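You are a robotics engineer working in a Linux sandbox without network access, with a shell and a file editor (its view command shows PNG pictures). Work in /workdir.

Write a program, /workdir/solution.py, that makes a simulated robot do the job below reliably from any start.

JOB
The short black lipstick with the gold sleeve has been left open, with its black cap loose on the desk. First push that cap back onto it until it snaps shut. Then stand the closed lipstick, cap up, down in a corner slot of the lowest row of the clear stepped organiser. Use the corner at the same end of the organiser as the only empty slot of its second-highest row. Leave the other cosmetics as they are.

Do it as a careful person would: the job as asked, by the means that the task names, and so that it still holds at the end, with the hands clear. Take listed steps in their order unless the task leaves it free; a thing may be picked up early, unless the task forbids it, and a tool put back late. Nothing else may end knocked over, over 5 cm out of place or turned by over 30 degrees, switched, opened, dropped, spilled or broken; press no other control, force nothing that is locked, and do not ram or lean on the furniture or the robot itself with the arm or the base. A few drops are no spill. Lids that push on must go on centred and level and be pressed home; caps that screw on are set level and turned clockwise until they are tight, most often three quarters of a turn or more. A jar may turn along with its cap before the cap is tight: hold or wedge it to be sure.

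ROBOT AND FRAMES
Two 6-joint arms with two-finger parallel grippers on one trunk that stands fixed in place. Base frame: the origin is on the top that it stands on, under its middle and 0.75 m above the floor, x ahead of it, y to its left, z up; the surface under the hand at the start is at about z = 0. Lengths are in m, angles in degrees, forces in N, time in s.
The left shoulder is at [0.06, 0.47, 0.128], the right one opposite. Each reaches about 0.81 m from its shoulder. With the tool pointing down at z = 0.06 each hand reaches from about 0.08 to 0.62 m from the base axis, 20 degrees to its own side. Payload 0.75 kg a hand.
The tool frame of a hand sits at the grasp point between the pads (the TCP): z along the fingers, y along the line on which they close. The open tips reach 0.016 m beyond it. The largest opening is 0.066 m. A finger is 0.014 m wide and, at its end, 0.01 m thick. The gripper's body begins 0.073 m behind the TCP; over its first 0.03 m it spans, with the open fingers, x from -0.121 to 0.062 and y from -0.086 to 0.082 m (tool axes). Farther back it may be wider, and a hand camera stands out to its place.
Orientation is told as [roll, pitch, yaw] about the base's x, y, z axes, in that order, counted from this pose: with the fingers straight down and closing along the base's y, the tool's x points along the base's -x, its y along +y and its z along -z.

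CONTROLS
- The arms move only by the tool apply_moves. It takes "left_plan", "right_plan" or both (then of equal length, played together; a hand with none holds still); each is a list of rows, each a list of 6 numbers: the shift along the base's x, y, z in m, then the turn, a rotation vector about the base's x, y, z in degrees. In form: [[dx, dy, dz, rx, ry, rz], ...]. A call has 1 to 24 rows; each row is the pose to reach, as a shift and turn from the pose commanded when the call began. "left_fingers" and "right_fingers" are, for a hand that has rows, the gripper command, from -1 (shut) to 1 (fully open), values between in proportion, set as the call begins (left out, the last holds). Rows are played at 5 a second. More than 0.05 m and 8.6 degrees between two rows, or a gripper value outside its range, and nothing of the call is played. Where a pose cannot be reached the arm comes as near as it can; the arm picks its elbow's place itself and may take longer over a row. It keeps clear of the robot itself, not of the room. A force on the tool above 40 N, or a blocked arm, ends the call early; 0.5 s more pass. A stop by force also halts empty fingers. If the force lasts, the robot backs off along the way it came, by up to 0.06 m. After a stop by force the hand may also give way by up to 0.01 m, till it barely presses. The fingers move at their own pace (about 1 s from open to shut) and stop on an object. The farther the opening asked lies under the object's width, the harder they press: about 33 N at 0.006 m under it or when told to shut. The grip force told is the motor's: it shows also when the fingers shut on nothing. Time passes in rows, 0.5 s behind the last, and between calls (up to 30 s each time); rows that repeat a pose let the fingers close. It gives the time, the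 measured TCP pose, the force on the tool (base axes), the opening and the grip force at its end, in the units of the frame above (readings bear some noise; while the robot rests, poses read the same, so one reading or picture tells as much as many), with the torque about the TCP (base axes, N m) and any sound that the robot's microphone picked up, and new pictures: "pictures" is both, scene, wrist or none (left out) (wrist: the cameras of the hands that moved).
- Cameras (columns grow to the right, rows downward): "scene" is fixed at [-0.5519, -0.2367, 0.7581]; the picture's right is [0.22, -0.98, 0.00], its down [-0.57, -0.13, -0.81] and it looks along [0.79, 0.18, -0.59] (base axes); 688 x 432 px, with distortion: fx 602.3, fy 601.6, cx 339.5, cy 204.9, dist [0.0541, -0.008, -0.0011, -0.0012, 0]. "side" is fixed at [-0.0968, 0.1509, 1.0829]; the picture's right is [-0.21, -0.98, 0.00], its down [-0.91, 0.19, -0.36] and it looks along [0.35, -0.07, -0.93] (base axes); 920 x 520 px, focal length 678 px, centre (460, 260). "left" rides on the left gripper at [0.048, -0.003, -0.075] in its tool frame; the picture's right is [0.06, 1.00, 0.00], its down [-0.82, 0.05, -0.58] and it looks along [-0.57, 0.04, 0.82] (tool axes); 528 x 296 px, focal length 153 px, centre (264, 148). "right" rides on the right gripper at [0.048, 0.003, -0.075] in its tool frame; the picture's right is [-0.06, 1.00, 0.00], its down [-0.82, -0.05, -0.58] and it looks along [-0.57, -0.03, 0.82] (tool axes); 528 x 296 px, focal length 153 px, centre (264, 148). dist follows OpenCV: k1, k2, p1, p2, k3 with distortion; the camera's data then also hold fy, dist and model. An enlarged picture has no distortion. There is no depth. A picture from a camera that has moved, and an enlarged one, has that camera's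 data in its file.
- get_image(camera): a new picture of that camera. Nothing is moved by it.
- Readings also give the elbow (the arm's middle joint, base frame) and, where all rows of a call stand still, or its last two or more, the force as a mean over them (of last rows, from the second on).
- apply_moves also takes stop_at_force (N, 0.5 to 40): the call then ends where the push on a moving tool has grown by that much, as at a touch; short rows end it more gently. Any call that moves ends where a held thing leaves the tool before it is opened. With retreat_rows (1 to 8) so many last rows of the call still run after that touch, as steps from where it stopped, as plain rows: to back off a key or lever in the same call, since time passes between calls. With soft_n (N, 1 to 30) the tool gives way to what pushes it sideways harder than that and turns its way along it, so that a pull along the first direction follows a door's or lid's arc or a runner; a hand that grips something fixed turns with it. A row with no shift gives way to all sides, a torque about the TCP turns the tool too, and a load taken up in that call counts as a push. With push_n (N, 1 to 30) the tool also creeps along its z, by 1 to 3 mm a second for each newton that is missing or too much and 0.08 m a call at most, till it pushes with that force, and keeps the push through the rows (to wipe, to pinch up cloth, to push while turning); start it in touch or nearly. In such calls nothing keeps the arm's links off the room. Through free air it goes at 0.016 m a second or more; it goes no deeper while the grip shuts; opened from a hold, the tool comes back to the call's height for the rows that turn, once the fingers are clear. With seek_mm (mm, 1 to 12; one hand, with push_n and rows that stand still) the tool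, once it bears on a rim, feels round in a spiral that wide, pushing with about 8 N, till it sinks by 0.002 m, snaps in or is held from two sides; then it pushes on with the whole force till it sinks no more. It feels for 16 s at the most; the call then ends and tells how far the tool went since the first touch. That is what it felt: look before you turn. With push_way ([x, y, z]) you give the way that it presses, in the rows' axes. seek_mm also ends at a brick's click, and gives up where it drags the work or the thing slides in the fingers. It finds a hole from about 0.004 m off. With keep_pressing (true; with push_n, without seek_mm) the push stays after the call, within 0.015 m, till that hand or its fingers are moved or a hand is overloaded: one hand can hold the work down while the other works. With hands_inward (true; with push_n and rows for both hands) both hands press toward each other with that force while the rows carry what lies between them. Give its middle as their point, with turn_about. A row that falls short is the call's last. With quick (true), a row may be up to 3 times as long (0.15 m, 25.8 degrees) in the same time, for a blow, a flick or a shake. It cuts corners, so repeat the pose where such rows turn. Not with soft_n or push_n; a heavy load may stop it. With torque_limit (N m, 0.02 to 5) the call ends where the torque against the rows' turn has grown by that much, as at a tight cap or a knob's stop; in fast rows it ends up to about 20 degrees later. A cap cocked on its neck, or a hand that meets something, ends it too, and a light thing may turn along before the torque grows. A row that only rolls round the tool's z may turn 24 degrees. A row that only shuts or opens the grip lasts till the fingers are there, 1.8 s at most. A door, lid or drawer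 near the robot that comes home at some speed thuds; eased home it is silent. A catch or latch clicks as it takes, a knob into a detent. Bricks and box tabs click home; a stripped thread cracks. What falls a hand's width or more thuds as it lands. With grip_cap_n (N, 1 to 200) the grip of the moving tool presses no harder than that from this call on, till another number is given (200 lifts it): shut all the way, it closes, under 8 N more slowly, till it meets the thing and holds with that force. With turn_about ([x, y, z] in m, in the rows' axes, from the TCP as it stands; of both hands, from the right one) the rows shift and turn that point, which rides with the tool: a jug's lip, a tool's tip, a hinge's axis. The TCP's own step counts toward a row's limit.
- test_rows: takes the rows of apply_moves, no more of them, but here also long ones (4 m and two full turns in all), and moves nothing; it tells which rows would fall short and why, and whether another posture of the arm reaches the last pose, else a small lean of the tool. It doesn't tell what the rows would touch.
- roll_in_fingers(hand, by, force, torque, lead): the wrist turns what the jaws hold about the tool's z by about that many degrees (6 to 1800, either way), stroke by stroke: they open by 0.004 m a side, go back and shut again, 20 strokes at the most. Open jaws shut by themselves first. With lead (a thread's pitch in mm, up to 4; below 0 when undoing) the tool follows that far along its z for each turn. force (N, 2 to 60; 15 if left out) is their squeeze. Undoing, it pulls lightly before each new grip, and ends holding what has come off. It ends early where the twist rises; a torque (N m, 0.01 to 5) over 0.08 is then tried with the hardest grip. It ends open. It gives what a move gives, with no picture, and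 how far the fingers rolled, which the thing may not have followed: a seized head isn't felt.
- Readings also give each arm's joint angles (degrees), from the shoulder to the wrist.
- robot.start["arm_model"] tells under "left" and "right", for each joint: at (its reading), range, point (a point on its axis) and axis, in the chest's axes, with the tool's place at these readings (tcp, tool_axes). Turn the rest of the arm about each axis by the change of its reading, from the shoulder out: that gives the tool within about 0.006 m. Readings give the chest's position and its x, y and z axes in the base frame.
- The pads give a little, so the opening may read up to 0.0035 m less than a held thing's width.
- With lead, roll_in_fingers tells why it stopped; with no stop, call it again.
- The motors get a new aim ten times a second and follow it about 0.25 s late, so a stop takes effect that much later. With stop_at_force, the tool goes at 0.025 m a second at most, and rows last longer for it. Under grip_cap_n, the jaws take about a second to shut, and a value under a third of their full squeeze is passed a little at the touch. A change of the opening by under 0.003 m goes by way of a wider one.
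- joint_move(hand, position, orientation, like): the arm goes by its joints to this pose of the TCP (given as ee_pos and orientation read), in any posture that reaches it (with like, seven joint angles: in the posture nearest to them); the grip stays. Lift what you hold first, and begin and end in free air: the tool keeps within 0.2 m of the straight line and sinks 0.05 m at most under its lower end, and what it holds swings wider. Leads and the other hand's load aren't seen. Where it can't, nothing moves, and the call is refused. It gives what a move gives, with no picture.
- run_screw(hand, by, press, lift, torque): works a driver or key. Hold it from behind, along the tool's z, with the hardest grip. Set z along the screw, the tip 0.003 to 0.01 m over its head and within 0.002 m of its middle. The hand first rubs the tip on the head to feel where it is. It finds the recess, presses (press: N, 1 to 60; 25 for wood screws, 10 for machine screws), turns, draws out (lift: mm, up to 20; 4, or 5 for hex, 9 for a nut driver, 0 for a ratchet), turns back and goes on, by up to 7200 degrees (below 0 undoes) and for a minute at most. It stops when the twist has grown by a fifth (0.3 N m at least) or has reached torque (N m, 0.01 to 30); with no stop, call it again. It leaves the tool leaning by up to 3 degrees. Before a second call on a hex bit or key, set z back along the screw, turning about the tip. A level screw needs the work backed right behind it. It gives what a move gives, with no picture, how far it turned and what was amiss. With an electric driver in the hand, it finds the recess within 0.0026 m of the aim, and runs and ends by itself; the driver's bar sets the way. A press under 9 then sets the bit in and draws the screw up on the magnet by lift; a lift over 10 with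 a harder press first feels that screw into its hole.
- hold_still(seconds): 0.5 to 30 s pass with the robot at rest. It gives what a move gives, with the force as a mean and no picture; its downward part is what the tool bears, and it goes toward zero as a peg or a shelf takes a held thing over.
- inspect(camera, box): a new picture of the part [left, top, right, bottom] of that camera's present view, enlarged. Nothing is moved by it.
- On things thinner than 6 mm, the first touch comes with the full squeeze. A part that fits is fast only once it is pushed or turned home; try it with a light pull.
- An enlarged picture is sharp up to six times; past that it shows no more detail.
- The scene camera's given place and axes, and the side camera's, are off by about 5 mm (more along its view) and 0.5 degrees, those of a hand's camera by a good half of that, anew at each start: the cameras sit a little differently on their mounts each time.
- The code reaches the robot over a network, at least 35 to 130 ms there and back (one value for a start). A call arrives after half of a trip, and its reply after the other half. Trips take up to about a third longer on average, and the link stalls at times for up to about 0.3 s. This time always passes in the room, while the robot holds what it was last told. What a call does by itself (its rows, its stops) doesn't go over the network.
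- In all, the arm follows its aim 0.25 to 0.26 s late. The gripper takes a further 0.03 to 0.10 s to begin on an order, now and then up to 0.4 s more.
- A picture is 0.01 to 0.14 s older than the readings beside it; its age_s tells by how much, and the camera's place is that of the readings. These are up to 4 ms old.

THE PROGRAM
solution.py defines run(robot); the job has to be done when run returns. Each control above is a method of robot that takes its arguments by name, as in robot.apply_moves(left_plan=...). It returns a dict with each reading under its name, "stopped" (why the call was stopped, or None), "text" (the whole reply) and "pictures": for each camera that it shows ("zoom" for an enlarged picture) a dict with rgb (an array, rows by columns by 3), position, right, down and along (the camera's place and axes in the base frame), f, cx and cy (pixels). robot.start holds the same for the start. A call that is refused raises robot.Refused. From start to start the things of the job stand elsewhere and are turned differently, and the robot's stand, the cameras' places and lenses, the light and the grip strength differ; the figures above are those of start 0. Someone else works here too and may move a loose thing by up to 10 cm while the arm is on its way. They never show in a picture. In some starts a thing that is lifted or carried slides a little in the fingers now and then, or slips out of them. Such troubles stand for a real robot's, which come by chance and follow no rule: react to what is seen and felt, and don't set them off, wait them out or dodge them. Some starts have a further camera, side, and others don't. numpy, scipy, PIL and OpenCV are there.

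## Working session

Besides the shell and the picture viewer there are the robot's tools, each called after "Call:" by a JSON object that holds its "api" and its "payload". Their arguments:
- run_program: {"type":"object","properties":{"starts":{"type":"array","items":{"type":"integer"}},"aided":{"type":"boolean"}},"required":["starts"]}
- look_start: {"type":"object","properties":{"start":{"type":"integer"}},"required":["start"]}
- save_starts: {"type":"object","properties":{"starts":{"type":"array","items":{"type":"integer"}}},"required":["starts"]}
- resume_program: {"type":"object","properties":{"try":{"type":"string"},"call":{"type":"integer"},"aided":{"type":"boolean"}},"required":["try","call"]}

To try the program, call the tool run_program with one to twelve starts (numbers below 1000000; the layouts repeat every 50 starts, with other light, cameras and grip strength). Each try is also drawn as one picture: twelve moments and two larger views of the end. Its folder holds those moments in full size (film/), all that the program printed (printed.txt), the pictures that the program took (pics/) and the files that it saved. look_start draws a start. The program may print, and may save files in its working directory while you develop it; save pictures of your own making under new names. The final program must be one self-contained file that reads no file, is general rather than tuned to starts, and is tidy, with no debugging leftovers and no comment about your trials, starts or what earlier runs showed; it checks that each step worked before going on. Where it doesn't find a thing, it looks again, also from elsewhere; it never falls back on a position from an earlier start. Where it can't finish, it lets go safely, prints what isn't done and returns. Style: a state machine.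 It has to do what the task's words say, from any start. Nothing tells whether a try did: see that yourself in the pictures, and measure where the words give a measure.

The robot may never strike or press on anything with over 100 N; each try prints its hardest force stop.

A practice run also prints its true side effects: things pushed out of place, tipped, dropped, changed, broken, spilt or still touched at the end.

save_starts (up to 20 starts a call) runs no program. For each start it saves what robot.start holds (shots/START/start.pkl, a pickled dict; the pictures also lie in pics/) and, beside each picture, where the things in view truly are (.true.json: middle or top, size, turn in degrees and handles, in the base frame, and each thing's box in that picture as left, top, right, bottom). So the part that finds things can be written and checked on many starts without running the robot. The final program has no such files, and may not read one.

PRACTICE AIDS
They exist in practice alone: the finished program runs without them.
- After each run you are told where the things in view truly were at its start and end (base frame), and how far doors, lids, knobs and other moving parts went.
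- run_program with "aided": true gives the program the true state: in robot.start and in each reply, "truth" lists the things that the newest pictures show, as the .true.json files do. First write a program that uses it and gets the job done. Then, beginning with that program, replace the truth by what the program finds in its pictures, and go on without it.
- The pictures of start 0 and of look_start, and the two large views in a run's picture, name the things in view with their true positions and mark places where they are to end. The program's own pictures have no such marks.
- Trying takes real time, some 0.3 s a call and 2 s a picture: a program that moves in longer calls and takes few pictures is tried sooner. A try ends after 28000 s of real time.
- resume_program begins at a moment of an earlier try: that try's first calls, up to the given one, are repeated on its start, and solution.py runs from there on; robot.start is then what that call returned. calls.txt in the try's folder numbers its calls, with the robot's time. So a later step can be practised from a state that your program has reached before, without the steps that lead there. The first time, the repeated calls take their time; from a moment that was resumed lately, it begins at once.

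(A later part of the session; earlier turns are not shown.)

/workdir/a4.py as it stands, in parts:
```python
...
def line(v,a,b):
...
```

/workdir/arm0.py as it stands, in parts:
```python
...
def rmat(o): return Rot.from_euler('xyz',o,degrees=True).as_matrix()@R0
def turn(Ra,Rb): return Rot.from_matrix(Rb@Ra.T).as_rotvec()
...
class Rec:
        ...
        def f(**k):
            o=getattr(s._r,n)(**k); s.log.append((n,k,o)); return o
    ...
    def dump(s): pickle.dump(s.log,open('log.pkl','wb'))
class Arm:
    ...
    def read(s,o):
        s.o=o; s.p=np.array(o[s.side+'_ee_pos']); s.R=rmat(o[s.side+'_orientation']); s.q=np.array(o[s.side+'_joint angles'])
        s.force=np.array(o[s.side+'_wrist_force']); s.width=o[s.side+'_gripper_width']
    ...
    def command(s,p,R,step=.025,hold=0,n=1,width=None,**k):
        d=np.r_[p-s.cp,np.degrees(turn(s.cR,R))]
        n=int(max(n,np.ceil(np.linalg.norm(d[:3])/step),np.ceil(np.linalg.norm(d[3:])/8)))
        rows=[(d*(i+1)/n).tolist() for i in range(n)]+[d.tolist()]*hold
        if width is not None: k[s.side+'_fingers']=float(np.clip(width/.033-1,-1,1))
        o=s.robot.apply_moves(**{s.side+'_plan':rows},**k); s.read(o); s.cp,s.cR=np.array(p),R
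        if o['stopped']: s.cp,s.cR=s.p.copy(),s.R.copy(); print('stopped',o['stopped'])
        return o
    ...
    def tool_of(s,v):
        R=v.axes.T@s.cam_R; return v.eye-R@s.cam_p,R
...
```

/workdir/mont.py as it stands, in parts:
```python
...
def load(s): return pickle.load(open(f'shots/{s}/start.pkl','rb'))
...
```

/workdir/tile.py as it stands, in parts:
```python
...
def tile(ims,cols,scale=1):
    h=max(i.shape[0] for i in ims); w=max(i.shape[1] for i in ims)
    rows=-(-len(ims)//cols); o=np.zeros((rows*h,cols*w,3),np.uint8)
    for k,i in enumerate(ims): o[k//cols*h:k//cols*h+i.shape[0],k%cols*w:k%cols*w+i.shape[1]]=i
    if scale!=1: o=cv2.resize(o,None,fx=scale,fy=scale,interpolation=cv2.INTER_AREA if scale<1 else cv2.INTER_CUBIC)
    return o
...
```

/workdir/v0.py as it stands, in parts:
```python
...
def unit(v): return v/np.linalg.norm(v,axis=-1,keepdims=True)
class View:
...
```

```bash
cd /workdir; cat > k1.py <<'EOF'
exec(open('v0.py').read()); exec(open('arm0.py').read())
np.set_printoptions(precision=2,suppress=True,linewidth=200)
L=pickle.load(open('runs/007_start9/log.pkl','rb'))
class F: start=L[0][2]
a=Arm(F,'right')
m=a.model
def fk(q):
    Rm=np.eye(3); t=np.zeros(3)
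    for ax,p,q0,qq in zip(np.array(m['axis']),np.array(m['point']),m['at'],q):
        if not ax.any(): continue
        r=Rot.from_rotvec(unit(ax)*np.radians(qq-q0)).as_matrix(); t=t+Rm@(p-r@p); Rm=Rm@r
    return Rm@np.array(m['tcp'])+t+F.start['chest position'],Rm@np.array(m['tool_axes']).T
for i,(n,k,o) in enumerate(L[:130]):
    if n=='apply_moves':
        a.read(o); p,R=fk(a.q); print(i,'t',o['time'],'rows',len(k['right_plan']),'p',a.p*1000,'fkerr',(p-a.p)*1000,np.degrees(turn(R,a.R)),'F',a.force,end=' ')
        if L[i+1][0]!='note': print()
    if n=='note' and k['kind']=='nudge': print('\n      dq',np.degrees(k['dq']),'moved',np.degrees(k['moved']),'mid',np.degrees(k['mid']))
    if n=='inspect':
        p,R=a.tool_of(View(o['pictures']['zoom'])); print('      zoom drift',(p-a.p)*1000)
EOF
python k1.py | sed -n 1,110p
```

```text
1 t 3.0 rows 11 p [ 199.9 -251.2  223.7] fkerr [-0.07 -0.1  -0.04] [-0.07  0.03  0.03] F [ 0.2 -0.7  4.9] 
2 t 6.0 rows 12 p [128.7 -54.9  77.7] fkerr [-0.39  0.05  0.04] [-0.01 -0.08  0.03] F [ -1.5 -14.4  -0.3] 
      zoom drift [ 0.05 -0.12 -0.1 ]
4 t 7.4 rows 2 p [122.8 -46.7  71.6] fkerr [-0.18 -0.13 -0.08] [-0.    0.   -0.06] F [ -1.  -11.9   0.6] 
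      dq [ 0.47  0.06 -0.14  0.53 -2.35  0.  ] moved [ 1.    0.9  -0.14 -0.09 -2.06  0.55] mid [0. 0. 0. 0. 0. 0.]
6 t 8.4 rows 2 p [124.8 -45.9  73.8] fkerr [0.17 0.26 0.44] [-0.13  0.03  0.04] F [ 0.   7.2 -4.8] 
      dq [-0.52 -0.85  0.    0.61 -0.34  0.  ] moved [-0.47 -0.26 -0.05  0.51 -0.16  0.22] mid [-0.37 -0.59 -0.01  0.43 -0.21 -0.38]
8 t 9.5 rows 2 p [125.5 -45.9  77.1] fkerr [-0.17  0.58  0.14] [-0.07 -0.04  0.01] F [ 2.9 16.8 -2.2] 
      dq [ 0.   -0.58  0.09  0.    0.    0.  ] moved [-0.02 -0.51  0.11 -0.18 -0.07  0.05] mid [-0.4  -1.    0.03  0.5  -0.34 -0.53]
10 t 10.7 rows 2 p [125.5 -46.2  79. ] fkerr [ 0.05  0.2  -0.01] [-0.03 -0.01 -0.03] F [ 0.9  7.7 -3.2] 
      dq [ 0.   -0.07  0.    0.    0.   -0.54] moved [ 0.02 -0.27  0.02 -0.06  0.11 -0.46] mid [-0.39 -1.05  0.01  0.62 -0.28 -0.57]
      zoom drift [-0.04  0.22 -0.39]
13 t 12.6 rows 5 p [124.4 -44.3  47.1] fkerr [-0.38 -0.16  0.56] [ 0.02 -0.04 -0.08] F [0.1 2.7 5.4] 
14 t 13.6 rows 2 p [124.8 -43.8  42.2] fkerr [0.11 0.42 0.83] [-0.13  0.08 -0.04] F [0.4 3.8 4.9] 
      dq [-0.3   0.58  0.21  0.54 -0.71  0.  ] moved [-0.29  0.51  0.24  0.6  -0.78  0.04] mid [-0.4  -0.91 -0.    0.66 -0.36 -0.62]
      zoom drift [ 0.01 -0.33 -0.23]
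17 t 15.8 rows 7 p [124.7 -45.3  41.9] fkerr [-0.03  0.29  0.63] [-0.05  0.07 -0.04] F [-1.1 -5.7  0.2] 
      dq [0. 0. 0. 0. 0. 0.] moved [-0.02 -0.04  0.12  0.    0.23 -0.02] mid [-0.41 -0.86 -0.03  0.62 -0.31 -0.64]
      zoom drift [ 0.14  0.   -0.01]
20 t 17.9 rows 6 p [124.3 -46.   91.4] fkerr [-0.1   0.    0.17] [ 0.04 -0.03 -0.03] F [-0.4 -1.8 -8.7] 
      zoom drift [ 0.27  0.34 -0.07]
22 t 20.0 rows 6 p [ 159.  -153.5  107.7] fkerr [-0.38 -0.27 -0.26] [ 0.05 -0.06  0.  ] F [ 4.3 13.9  1.1] 
      zoom drift [-0.05 -0.2   0.01]
25 t 21.4 rows 2 p [ 137.4 -148.6  103.8] fkerr [-0.38  0.08 -0.18] [-0.02 -0.06 -0.05] F [ 3.7 12.6  2.4] 
26 t 22.5 rows 2 p [ 136.8 -146.5  106.7] fkerr [-0.33  0.08  0.48] [-0.05 -0.04 -0.02] F [ 2.1 14.7  0.5] 
      dq [-0.4  -0.71  0.73  0.78 -1.24 -0.82] moved [-0.1  -1.04  0.65  0.51 -1.48 -0.33] mid [-0.4  -0.83 -0.12  0.61 -0.47 -0.63]
28 t 23.6 rows 2 p [ 138.2 -147.7  105.2] fkerr [-0.01 -0.37 -0.16] [0.05 0.03 0.03] F [-0.8  2.5  5.1] 
      dq [-0.3   0.32  0.08  0.    0.   -0.51] moved [-0.28  0.16  0.12 -0.    0.04 -0.68] mid [-0.61 -0.6  -0.06  0.8  -0.3  -0.98]
30 t 24.6 rows 2 p [ 138.4 -148.5  103.9] fkerr [-0.23  0.35 -0.01] [ 0.03  0.04 -0.07] F [-2.2 -5.5 -0.2] 
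      dq [0.   0.16 0.   0.   0.   0.  ] moved [-0.07  0.11  0.14  0.01 -0.02 -0.08] mid [-0.62 -0.49 -0.09  0.8  -0.33 -0.86]
32 t 25.7 rows 2 p [ 138.3 -147.2  105. ] fkerr [-0.25 -0.12 -0.15] [ 0.01 -0.01  0.07] F [-2.1 -8.  -6. ] 
      dq [ 0.    0.   -0.18  0.    0.    0.  ] moved [ 0.05  0.07 -0.32  0.04  0.15  0.02] mid [-0.57 -0.46 -0.18  0.79 -0.31 -0.81]
34 t 26.8 rows 2 p [ 138.3 -148.1  100. ] fkerr [-0.3   0.6   0.77] [-0.09 -0.02 -0.03] F [0.7 3.1 6.7] 
      dq [ 0.    0.4   0.69  0.   -0.88  0.  ] moved [-0.01  0.3   0.68 -0.05 -0.9   0.01] mid [-0.61 -0.51 -0.09  0.76 -0.42 -0.83]
36 t 27.9 rows 2 p [ 138.3 -148.3   99.8] fkerr [ 0.12  0.06 -0.09] [-0.01  0.01  0.07] F [-1.3 -3.9  1.7] 
      dq [0.   0.09 0.   0.   0.   0.  ] moved [-0.04  0.06 -0.04  0.06  0.1  -0.06] mid [-0.6  -0.44 -0.08  0.8  -0.41 -0.83]
38 t 28.9 rows 2 p [ 138.3 -148.3   99.8] fkerr [-0.44  0.19 -0.09] [-0.01  0.01 -0.03] F [ 1.2  0.7 -2.2] 
      dq [0. 0. 0. 0. 0. 0.] moved [ 0. -0. -0.  0.  0. -0.] mid [-0.57 -0.42 -0.06  0.75 -0.48 -0.79]
      zoom drift [ 0.11  0.21 -0.15]
42 t 30.2 rows 2 p [ 136.1 -147.5   99.9] fkerr [0.16 0.01 0.28] [ 0.07 -0.01  0.08] F [-0.9 -3.9 -3.4] 
      dq [ 0.33  0.   -0.17  0.    0.    0.  ] moved [ 0.51 -0.01 -0.   -0.21 -0.06  0.1 ] mid [-0.57 -0.42 -0.06  0.75 -0.48 -0.79]
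      zoom drift [ 0.15  0.32 -0.22]
46 t 31.6 rows 2 p [ 136.3 -146.5  100.5] fkerr [0.22 0.12 0.65] [-0.03  0.05  0.08] F [-1.  -6.3 -6.4] 
      dq [ 0.    0.   -0.12  0.    0.    0.  ] moved [-0.02  0.07 -0.21  0.05  0.05 -0.04] mid [-0.7  -0.41 -0.17  0.9  -0.43 -0.86]
      zoom drift [0.14 0.36 0.17]
50 t 32.9 rows 2 p [ 135.7 -148.1   99.2] fkerr [ 0.38 -0.17  0.03] [0.05 0.05 0.08] F [3.3 7.6 1.5] 
      dq [0.   0.   0.05 0.   0.   0.  ] moved [ 0.03 -0.05  0.34  0.01 -0.06  0.03] mid [-0.69 -0.46 -0.11  0.87 -0.47 -0.83]
      zoom drift [ 0.15  0.04 -0.12]
54 t 34.2 rows 2 p [ 135.5 -146.8  100.2] fkerr [-0.02 -0.15 -0.01] [ 0.05 -0.06  0.12] F [-1.4 -3.7 -3.1] 
      dq [ 0.03  0.   -0.2   0.    0.    0.  ] moved [ 0.09 -0.01 -0.2  -0.01 -0.02  0.1 ] mid [-0.71 -0.43 -0.31  0.86 -0.43 -0.85]
      zoom drift [ 0.04 -0.14 -0.21]
58 t 35.4 rows 2 p [ 138.1 -146.4  101.7] fkerr [-0.05  0.25 -0.07] [0.05 0.02 0.03] F [-2.6 -6.9 -6.7] 
      dq [-0.08  0.   -0.04  0.    0.    0.  ] moved [-0.47 -0.06 -0.24  0.09  0.12 -0.01] mid [-0.76 -0.42 -0.3   0.87 -0.42 -0.92]
      zoom drift [-0.21  0.23 -0.19]
62 t 36.8 rows 2 p [ 135.9 -147.4   99.4] fkerr [ 0.03 -0.12 -0.15] [0.03 0.04 0.02] F [ 4.  10.1  3.2] 
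      dq [0.24 0.   0.12 0.   0.   0.  ] moved [ 0.32  0.06  0.4   0.01 -0.24  0.02] mid [-0.48 -0.38 -0.16  0.81 -0.5  -0.91]
      zoom drift [-0.12 -0.04 -0.26]
66 t 38.1 rows 2 p [ 136.6 -146.2  100.5] fkerr [-0.09 -0.23  0.29] [-0.01  0.03 -0.02] F [-2.4 -6.5 -5.5] 
      dq [ 0.    0.   -0.09  0.    0.    0.  ] moved [-0.01 -0.02 -0.2  -0.12 -0.04  0.04] mid [-0.54 -0.42 -0.36  0.8  -0.33 -0.93]
      zoom drift [-0.22  0.02 -0.01]
70 t 40.9 rows 9 p [ 136.6 -146.7   91.1] fkerr [-0.18 -0.09  0.31] [-0.04 -0.02  0.06] F [-1.4 -8.5  5.3] 
      dq [ 0.   -2.06  0.    0.    0.    0.  ] moved [ 0.01  1.67 -0.06 -0.06  0.    0.06] mid [-0.53 -0.41 -0.28  0.88 -0.3  -0.96]
      zoom drift [-0.08  0.39  0.12]
74 t 42.8 rows 5 p [ 136.4 -145.7  102.8] fkerr [ 0.23 -0.2   0.1 ] [ 0.11  0.03 -0.01] F [ 0.9  6.9 -3. ] 
      dq [ 0.   -2.06  0.    0.    0.    0.  ] moved [ 0.02 -2.03  0.01  0.09  0.09  0.06] mid [-0.53 -0.41 -0.28  0.88 -0.3  -0.96]
      zoom drift [ 0.27 -0.14  0.19]
78 t 44.1 rows 2 p [ 135.7 -147.7  100.5] fkerr [-0.51  0.09 -0.11] [ 0.03 -0.02 -0.01] F [-0.3 -1.4  3.2] 
      dq [-0.26  0.21  0.23  0.36  0.    0.  ] moved [-0.3   0.1   0.35  0.63  0.01 -0.16] mid [-0.53 -0.41 -0.28  0.88 -0.3  -0.96]
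      zoom drift [-0.16  0.11 -0.49]
82 t 45.4 rows 2 p [ 136.7 -146.3  102.1] fkerr [-0.28  0.04  0.21] [-0.03  0.03  0.04] F [-1.8 -5.7 -7.3] 
      dq [-0.07  0.   -0.24  0.    0.    0.  ] moved [-0.08  0.07 -0.42 -0.06  0.22 -0.06] mid [-0.51 -0.33 -0.36  0.69 -0.31 -0.84]
      zoom drift [-0.19  0.4   0.11]
86 t 48.1 rows 9 p [ 137.2 -146.5   90.9] fkerr [-0.11  0.51  0.75] [-0.07  0.05  0.04] F [-1.4 -9.2  5.6] 
      dq [ 0.   -2.06  0.    0.    0.    0.  ] moved [-0.1   1.96 -0.03  0.01 -0.18 -0.2 ] mid [-0.5  -0.38 -0.24  0.73 -0.46 -0.8 ]
      zoom drift [-0.01  0.21  0.19]
90 t 50.0 rows 5 p [ 137.6 -145.2  103.4] fkerr [0.05 0.22 0.48] [-0.06  0.08  0.01] F [ 0.9  6.8 -3.1] 
      dq [ 0.   -2.06  0.    0.    0.    0.  ] moved [ 0.02 -2.12 -0.03 -0.07  0.06  0.04] mid [-0.5  -0.38 -0.24  0.73 -0.46 -0.8 ]
      zoom drift [-0.13  0.32 -0.15]
94 t 51.3 rows 2 p [ 136.  -147.2  100.8] fkerr [-0.29  0.24 -0.03] [ 0.03  0.01 -0.04] F [1.3 1.8 5.5] 
      dq [0.26 0.18 0.37 0.   0.   0.54] moved [ 0.27  0.1   0.41 -0.16 -0.01  0.84] mid [-0.5  -0.38 -0.24  0.73 -0.46 -0.8 ]
      zoom drift [-0.3   0.06 -0.74]
98 t 54.1 rows 9 p [ 135.6 -147.5   91.3] fkerr [-0.32 -0.1   0.33] [-0.04 -0.06 -0.  ] F [-2.5 -4.2  5.8] 
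      dq [ 0.   -2.06  0.    0.    0.    0.  ] moved [ 0.16  1.59  0.06 -0.2  -0.21  0.26] mid [-0.51 -0.32 -0.26  0.84 -0.45 -1.02]
      zoom drift [-0.1   0.03  0.14]
102 t 56.1 rows 5 p [ 135.8 -146.4  102.5] fkerr [ 0.02 -0.27  0.12] [0.02 0.06 0.08] F [ 0.3  2.2 -6.3] 
      dq [ 0.   -2.06  0.    0.    0.    0.  ] moved [-0.02 -1.95  0.02  0.06  0.   -0.07] mid [-0.51 -0.32 -0.26  0.84 -0.45 -1.02]
      zoom drift [ 0.23  0.23 -0.07]
106 t 57.5 rows 2 p [ 136.  -147.9  102.4] fkerr [-0.12  0.33  0.08] [-0.03  0.03  0.11] F [-4.2 -8.7 -2.4] 
      dq [-0.17  0.28 -0.08  0.    0.5  -0.52] moved [-0.12  0.03 -0.02  0.06  0.44 -0.64] mid [-0.51 -0.32 -0.26  0.84 -0.45 -1.02]
108 t 58.5 rows 2 p [ 136.1 -148.    99.6] fkerr [-0.27  0.2  -0.01] [ 0.05 -0.05  0.01] F [-1.5 -7.1  1.3] 
      dq [0.   0.25 0.   0.   0.   0.  ] moved [ 0.02  0.46  0.03 -0.08 -0.08  0.06] mid [-0.54 -0.14 -0.3   0.8  -0.41 -0.93]
110 t 59.6 rows 2 p [ 137.2 -146.2  101.6] fkerr [-0.36  0.16 -0.09] [ 0.07 -0.02 -0.09] F [-0.6 -0.7 -9.5] 
      dq [-0.06 -0.21 -0.08  0.    0.    0.  ] moved [-0.13 -0.01 -0.41  0.03  0.1  -0.15] mid [-0.55 -0.29 -0.32  0.85 -0.35 -0.97]
      zoom drift [ 0.01  0.3  -0.2 ]
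114 t 60.9 rows 2 p [ 134.6 -146.5  100.6] fkerr [ 0.03 -0.15  0.53] [-0.01  0.01  0.07] F [2.3 6.9 0.8] 
      dq [0.23 0.   0.13 0.   0.   0.  ] moved [ 0.47  0.04  0.16 -0.09 -0.02  0.01] mid [-0.51 -0.43 -0.09  0.83 -0.42 -0.86]
      zoom drift [ 0.07 -0.01 -0.05]
118 t 62.2 rows 2 p [ 136.  -146.8  100.9] fkerr [-0.24 -0.12  0.23] [-0.01  0.01 -0.03] F [-2.6 -7.1 -4.1] 
      dq [-0.07  0.   -0.04  0.    0.    0.  ] moved [-0.25 -0.02 -0.04 -0.    0.06  0.05] mid [-0.68 -0.46 -0.11  0.89 -0.41 -0.87]
      zoom drift [ 0.08 -0.18 -0.06]
122 t 63.5 rows 2 p [ 135.6 -146.1  101.3] fkerr [-0.58 -0.06  0.31] [-0.03 -0.04  0.01] F [-0.3 -5.5 -5.8] 
      dq [ 0.11  0.   -0.04  0.    0.    0.  ] moved [ 0.07  0.01 -0.1   0.05 -0.01 -0.05] mid [-0.56 -0.44 -0.11  0.89 -0.45 -0.91]
      zoom drift [-0.36  0.26  0.14]
126 t 64.9 rows 2 p [ 135.  -147.1   99.9] fkerr [-0.21 -0.05  0.28] [-0.05  0.02  0.01] F [ 2.  10.8  1.8] 
      dq [0.   0.   0.07 0.   0.   0.  ] moved [ 0.03  0.    0.29  0.06 -0.16  0.01] mid [-0.53 -0.45 -0.07  0.86 -0.45 -0.87]
      zoom drift [-0.11 -0.05 -0.11]
```

```bash
cd /workdir; cat > kin.py <<'EOF'
class Kin:
    def __init__(s,start,side):
        m=start['arm_model'][side]; keep=[i for i,a in enumerate(m['axis']) if any(a)]
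        s.keep=keep; s.ax=unit(np.array(m['axis'])[keep]); s.pt=np.array(m['point'])[keep]+start['chest position']; s.q0=np.radians(m['at'])[keep]
        s.tcp=np.array(m['tcp'])+start['chest position']; u,_,vt=np.linalg.svd(np.array(m['tool_axes']).T); s.R0=u@vt
    def fk(s,q,jac=False):
        Rm=np.eye(3); t=np.zeros(3); ax=[];pt=[]
        for a,p,d in zip(s.ax,s.pt,q-s.q0):
            ax.append(Rm@a); pt.append(Rm@p+t)
            r=Rot.from_rotvec(a*d).as_matrix(); t=t+Rm@(p-r@p); Rm=Rm@r
        tcp=Rm@s.tcp+t
        if jac: return tcp,Rm@s.R0,np.array([np.r_[np.cross(a,tcp-p),a] for a,p in zip(ax,pt)]).T
        return tcp,Rm@s.R0
    def ik(s,p,R,q):
        q=np.array(q,float)
        for i in range(30):
            p1,R1,J=s.fk(q,True); e=np.r_[p-p1,turn(R1,R)]
            d=np.linalg.solve(J,e); q+=d*min(1,.3/max(np.abs(d).max(),1e-9))
            if np.abs(d).max()<1e-7: break
        return q
EOF
cat > e6.py <<'EOF'
def run(robot):
    np.set_printoptions(precision=2,suppress=True,linewidth=200)
    r=Rec(robot); a=Arm(r,'right'); K=Kin(r.start,'right'); out=[]
    try:
        p=np.array([.137,-.2,.13]); R=rmat([0,0,-14])
        a.command(np.array([.2,-.25,.22]),R); a.command(p,R,hold=2,width=0)
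        q0=K.ik(p,R,np.radians(a.q)[K.keep])
        def go(q,tag):
            a.command(*K.fk(q)); out.append((tag,a.o['time'],q.copy(),K.ik(a.p,a.R,q),a.p,a.force,np.radians(a.q)[K.keep]))
        for j,(st,n) in enumerate(((.06,9),(.15,10),(.08,10),(.12,10),(.12,10),(.15,8))):
            seq=list(range(1,n+1))+list(range(n-1,-n-1,-1))+list(range(-n+1,n+1))
            for k in seq:
                q=q0.copy(); q[j]+=np.radians(st*k); go(q,('st',j))
            for t in range(4): go(q,('hold',j))
            go(q0,('back',j))
        pickle.dump(out,open('id.pkl','wb'))
    finally:
        pass
EOF
cat v0.py arm0.py kin.py e6.py > solution.py
```

```text
(no output)
```

Call:
{"api": "run_program", "payload": {"starts": [9,5]}}

```text
start 9: the program ran to its end; ended at 277 s after 317 calls; force stops 0; side effects: none; picture: runs/011_start9/film.png
truly, at the start (base frame, m): black lipstick middle [0.141, -0.153, 0.014], turned 133.0 degrees; front row sixth slot top [0.35, -0.18, 0.003], turned -89.0 degrees; plastic sticker wallet middle [0.353, 0.474, 0.014], turned -72.0 degrees; canister lid middle [0.494, 0.618, 0.108], turned -30.0 degrees; purple exercise book middle [0.33, 0.442, 0.01], turned -85.0 degrees; colourful sticker magazine middle [0.351, 0.415, 0.006], turned -87.0 degrees; lower puzzle magazine middle [0.343, 0.419, 0.002], turned -87.0 degrees; white charger cord middle [0.498, 0.566, 0.039]; white charger plug middle [0.573, 0.494, 0.087], turned -131.0 degrees; lamp head middle [0.55, 0.62, 0.153], turned to -0.1 degrees (shut -15.0, open 50.0); yellow lamb figure middle [0.526, 0.424, 0.026], turned -55.0 degrees; mint pen cap middle [0.566, 0.321, 0.13], turned -59.0 degrees; red and white canister middle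 [0.494, 0.618, 0.056], turned -30.0 degrees; clear green box lid middle [0.592, 0.434, 0.073], turned to -0.0 degrees (shut 0.0, open 115.0); clear jar lid middle [0.584, 0.497, 0.055], turned -90.0 degrees; sweet tub lid middle [0.451, -0.58, 0.109], turned -128.0 degrees
truly, at the end (base frame, m): black lipstick middle [0.141, -0.153, 0.014], turned 133.0 degrees; front row sixth slot top [0.35, -0.18, 0.003], turned -89.0 degrees; black lipstick sleeve middle [0.141, -0.153, 0.039], turned to -0.0 degrees (shut 0.0, open 300.0); black lipstick bullet middle [0.141, -0.153, 0.038], slid to -0.0 (shut 0.0, open 0.014); black lipstick cap middle [0.13, -0.05, 0.021], turned -90.0 degrees; frosted pink lip gloss wand middle [0.282, -0.159, 0.009], turned -171.0 degrees; frosted pink lip gloss middle [0.279, -0.142, 0.009], turned -171.0 degrees; plastic sticker wallet middle [0.353, 0.474, 0.014], turned -72.0 degrees; red and white lipstick cap middle [0.233, -0.067, 0.01], turned 174.0 degrees; canister lid middle [0.494, 0.618, 0.108], turned -30.0 degrees; rose lip gloss wand middle [0.298, -0.148, 0.007], turned -169.0 degrees; purple exercise book middle [0.33, 0.442, 0.01], turned -85.0 degrees; colourful sticker magazine middle [0.351, 0.415, 0.006], turned -87.0 degrees; deep coral capsule lip gloss middle [0.315, -0.233, 0.008], turned -101.0 degrees; rose lip gloss middle [0.293, -0.125, 0.007], turned -169.0 degrees; light coral capsule lip gloss middle [0.319, -0.215, 0.008], turned -101.0 degrees
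truly, parts that move: lamp head turns from -15 (shut) to 50 (open) degrees: -0.1 at the start, -0.1 to -0.1 on the way, -0.1 at the end; clear green box lid turns from 0 (shut) to 115 (open) degrees: -0 at the start, -0 to -0 on the way, -0 at the end; black lipstick sleeve turns from 0 (shut) to 300 (open) degrees: -0 at the start, -0 to -0 on the way, -0 at the end; black lipstick bullet slides from 0 (shut) to 14 (open) mm: -0 at the start, -0 to -0 on the way, -0 at the end

start 5: the program ran to its end; ended at 250 s after 317 calls; force stops 0; side effects: none; picture: runs/011_start5/film.png
truly, at the start (base frame, m): black lipstick middle [0.13, -0.205, 0.014], turned -92.0 degrees; front row sixth slot top [0.35, -0.18, 0.003], turned -89.0 degrees; square dusty pink lip gloss wand middle [0.401, -0.051, 0.079], turned -90.0 degrees; beige square lip gloss wand middle [0.427, -0.05, 0.103], turned -90.0 degrees; square mauve-pink lip gloss wand middle [0.401, -0.076, 0.078], turned -90.0 degrees; plum lip gloss wand middle [0.427, -0.072, 0.103], turned -90.0 degrees; black-capped rosewood lip gloss wand middle [0.401, -0.105, 0.078], turned -90.0 degrees; dark teal lip gloss wand middle [0.427, -0.097, 0.103], turned -90.0 degrees; lilac lip gloss wand middle [0.268, -0.033, 0.009], turned -6.0 degrees; coral lip gloss wand middle [0.299, -0.044, 0.007], turned 4.0 degrees; square dusty pink lip gloss middle [0.401, -0.051, 0.054], turned -90.0 degrees; red and white lipstick middle [0.237, -0.031, 0.01], turned 174.0 degrees; beige square lip gloss middle [0.427, -0.05, 0.074], turned -90.0 degrees; lilac lip gloss middle [0.266, -0.055, 0.008], turned -6.0 degrees; black-capped terracotta lip gloss wand middle [0.402, -0.131, 0.078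], turned -90.0 degrees; square mauve-pink lip gloss middle [0.401, -0.076, 0.054], turned -90.0 degrees
truly, at the end (base frame, m): black lipstick middle [0.13, -0.205, 0.014], turned -92.0 degrees; front row sixth slot top [0.35, -0.18, 0.003], turned -89.0 degrees; black lipstick sleeve middle [0.13, -0.205, 0.039], turned to -0.0 degrees (shut 0.0, open 300.0); black lipstick bullet middle [0.13, -0.205, 0.038], slid to -0.0 (shut 0.0, open 0.014); square dusty pink lip gloss wand middle [0.401, -0.051, 0.079], turned -90.0 degrees; beige square lip gloss wand middle [0.427, -0.05, 0.103], turned -90.0 degrees; square mauve-pink lip gloss wand middle [0.401, -0.076, 0.078], turned -90.0 degrees; plum lip gloss wand middle [0.427, -0.072, 0.103], turned -90.0 degrees; black-capped rosewood lip gloss wand middle [0.401, -0.105, 0.078], turned -90.0 degrees; dark teal lip gloss wand middle [0.427, -0.097, 0.103], turned -90.0 degrees; black lipstick cap middle [0.13, -0.05, 0.021], turned -90.0 degrees; lilac lip gloss wand middle [0.268, -0.033, 0.009], turned -6.0 degrees; coral lip gloss wand middle [0.299, -0.044, 0.007], turned 4.0 degrees; square dusty pink lip gloss middle [0.401, -0.051, 0.054], turned -90.0 degrees; red and white lipstick middle [0.237, -0.031, 0.01], turned 174.0 degrees; beige square lip gloss middle [0.427, -0.05, 0.074], turned -90.0 degrees
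truly, parts that move: black lipstick sleeve turns from 0 (shut) to 300 (open) degrees: -0 at the start, -0 to -0 on the way, -0 at the end; black lipstick bullet slides from 0 (shut) to 14 (open) mm: -0 at the start, -0 to -0 on the way, -0 at the end
```

```bash
cd /workdir; python -c "import matplotlib" ; cat > plot.py <<'EOF'
import numpy as np,cv2
def plot(series,W=400,H=300,title='',xl=None,yl=None):
    im=np.full((H,W,3),255,np.uint8); X=np.concatenate([s[0] for s in series]); Y=np.concatenate([s[1] for s in series])
    x0,x1=xl or (X.min(),X.max()); y0,y1=yl or (Y.min(),Y.max()); f=lambda x,y:(int(40+(x-x0)/(x1-x0+1e-12)*(W-50)),int(H-20-(y-y0)/(y1-y0+1e-12)*(H-40)))
    def ticks(a,b):
        st=10**np.floor(np.log10((b-a)/3+1e-12)); st*=[m for m in (1,2,5,10) if (b-a)/st/m<9][0]; return np.arange(np.ceil(a/st),np.floor(b/st)+1)*st
    for t in ticks(x0,x1): cv2.line(im,f(t,y0),f(t,y1),(225,)*3); cv2.putText(im,'%g'%round(t,4),(f(t,y0)[0]-8,H-6),0,.35,(0,0,0))
    for t in ticks(y0,y1): cv2.line(im,f(x0,t),f(x1,t),(225,)*3); cv2.putText(im,'%g'%round(t,4),(2,f(x0,t)[1]+3),0,.35,(0,0,0))
    for (x,y),c in zip(series,[(200,0,0),(0,0,220),(0,150,0),(150,0,150),(0,140,200),(90,90,90)]*5):
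        P=[f(a,b) for a,b in zip(x,y)]
        for a,b in zip(P,P[1:]): cv2.line(im,a,b,c,1,cv2.LINE_AA)
        for a in P: cv2.circle(im,a,2,c,-1)
    cv2.putText(im,title,(45,13),0,.45,(0,0,0)); return im
EOF
python - <<'EOF'
import pickle,numpy as np,cv2
from plot import plot; from tile import tile
ims=[]
for s in (9,5):
    o=pickle.load(open(f'runs/011_start{s}/id.pkl','rb')); q0=o[-1][2]
    for j in range(6):
        e=[x for x in o if x[0][1]==j]
        ims.append(plot([([np.degrees(x[2]-q0)[j] for x in e],[np.degrees(x[3]-q0)[j] for x in e])],title=f'start {s} joint {j}'))
cv2.imwrite('t.png',tile(ims,3))
EOF
```

```text
Traceback (most recent call last):
  File "<string>", line 1, in <module>
    import matplotlib
ModuleNotFoundError: No module named 'matplotlib'
```

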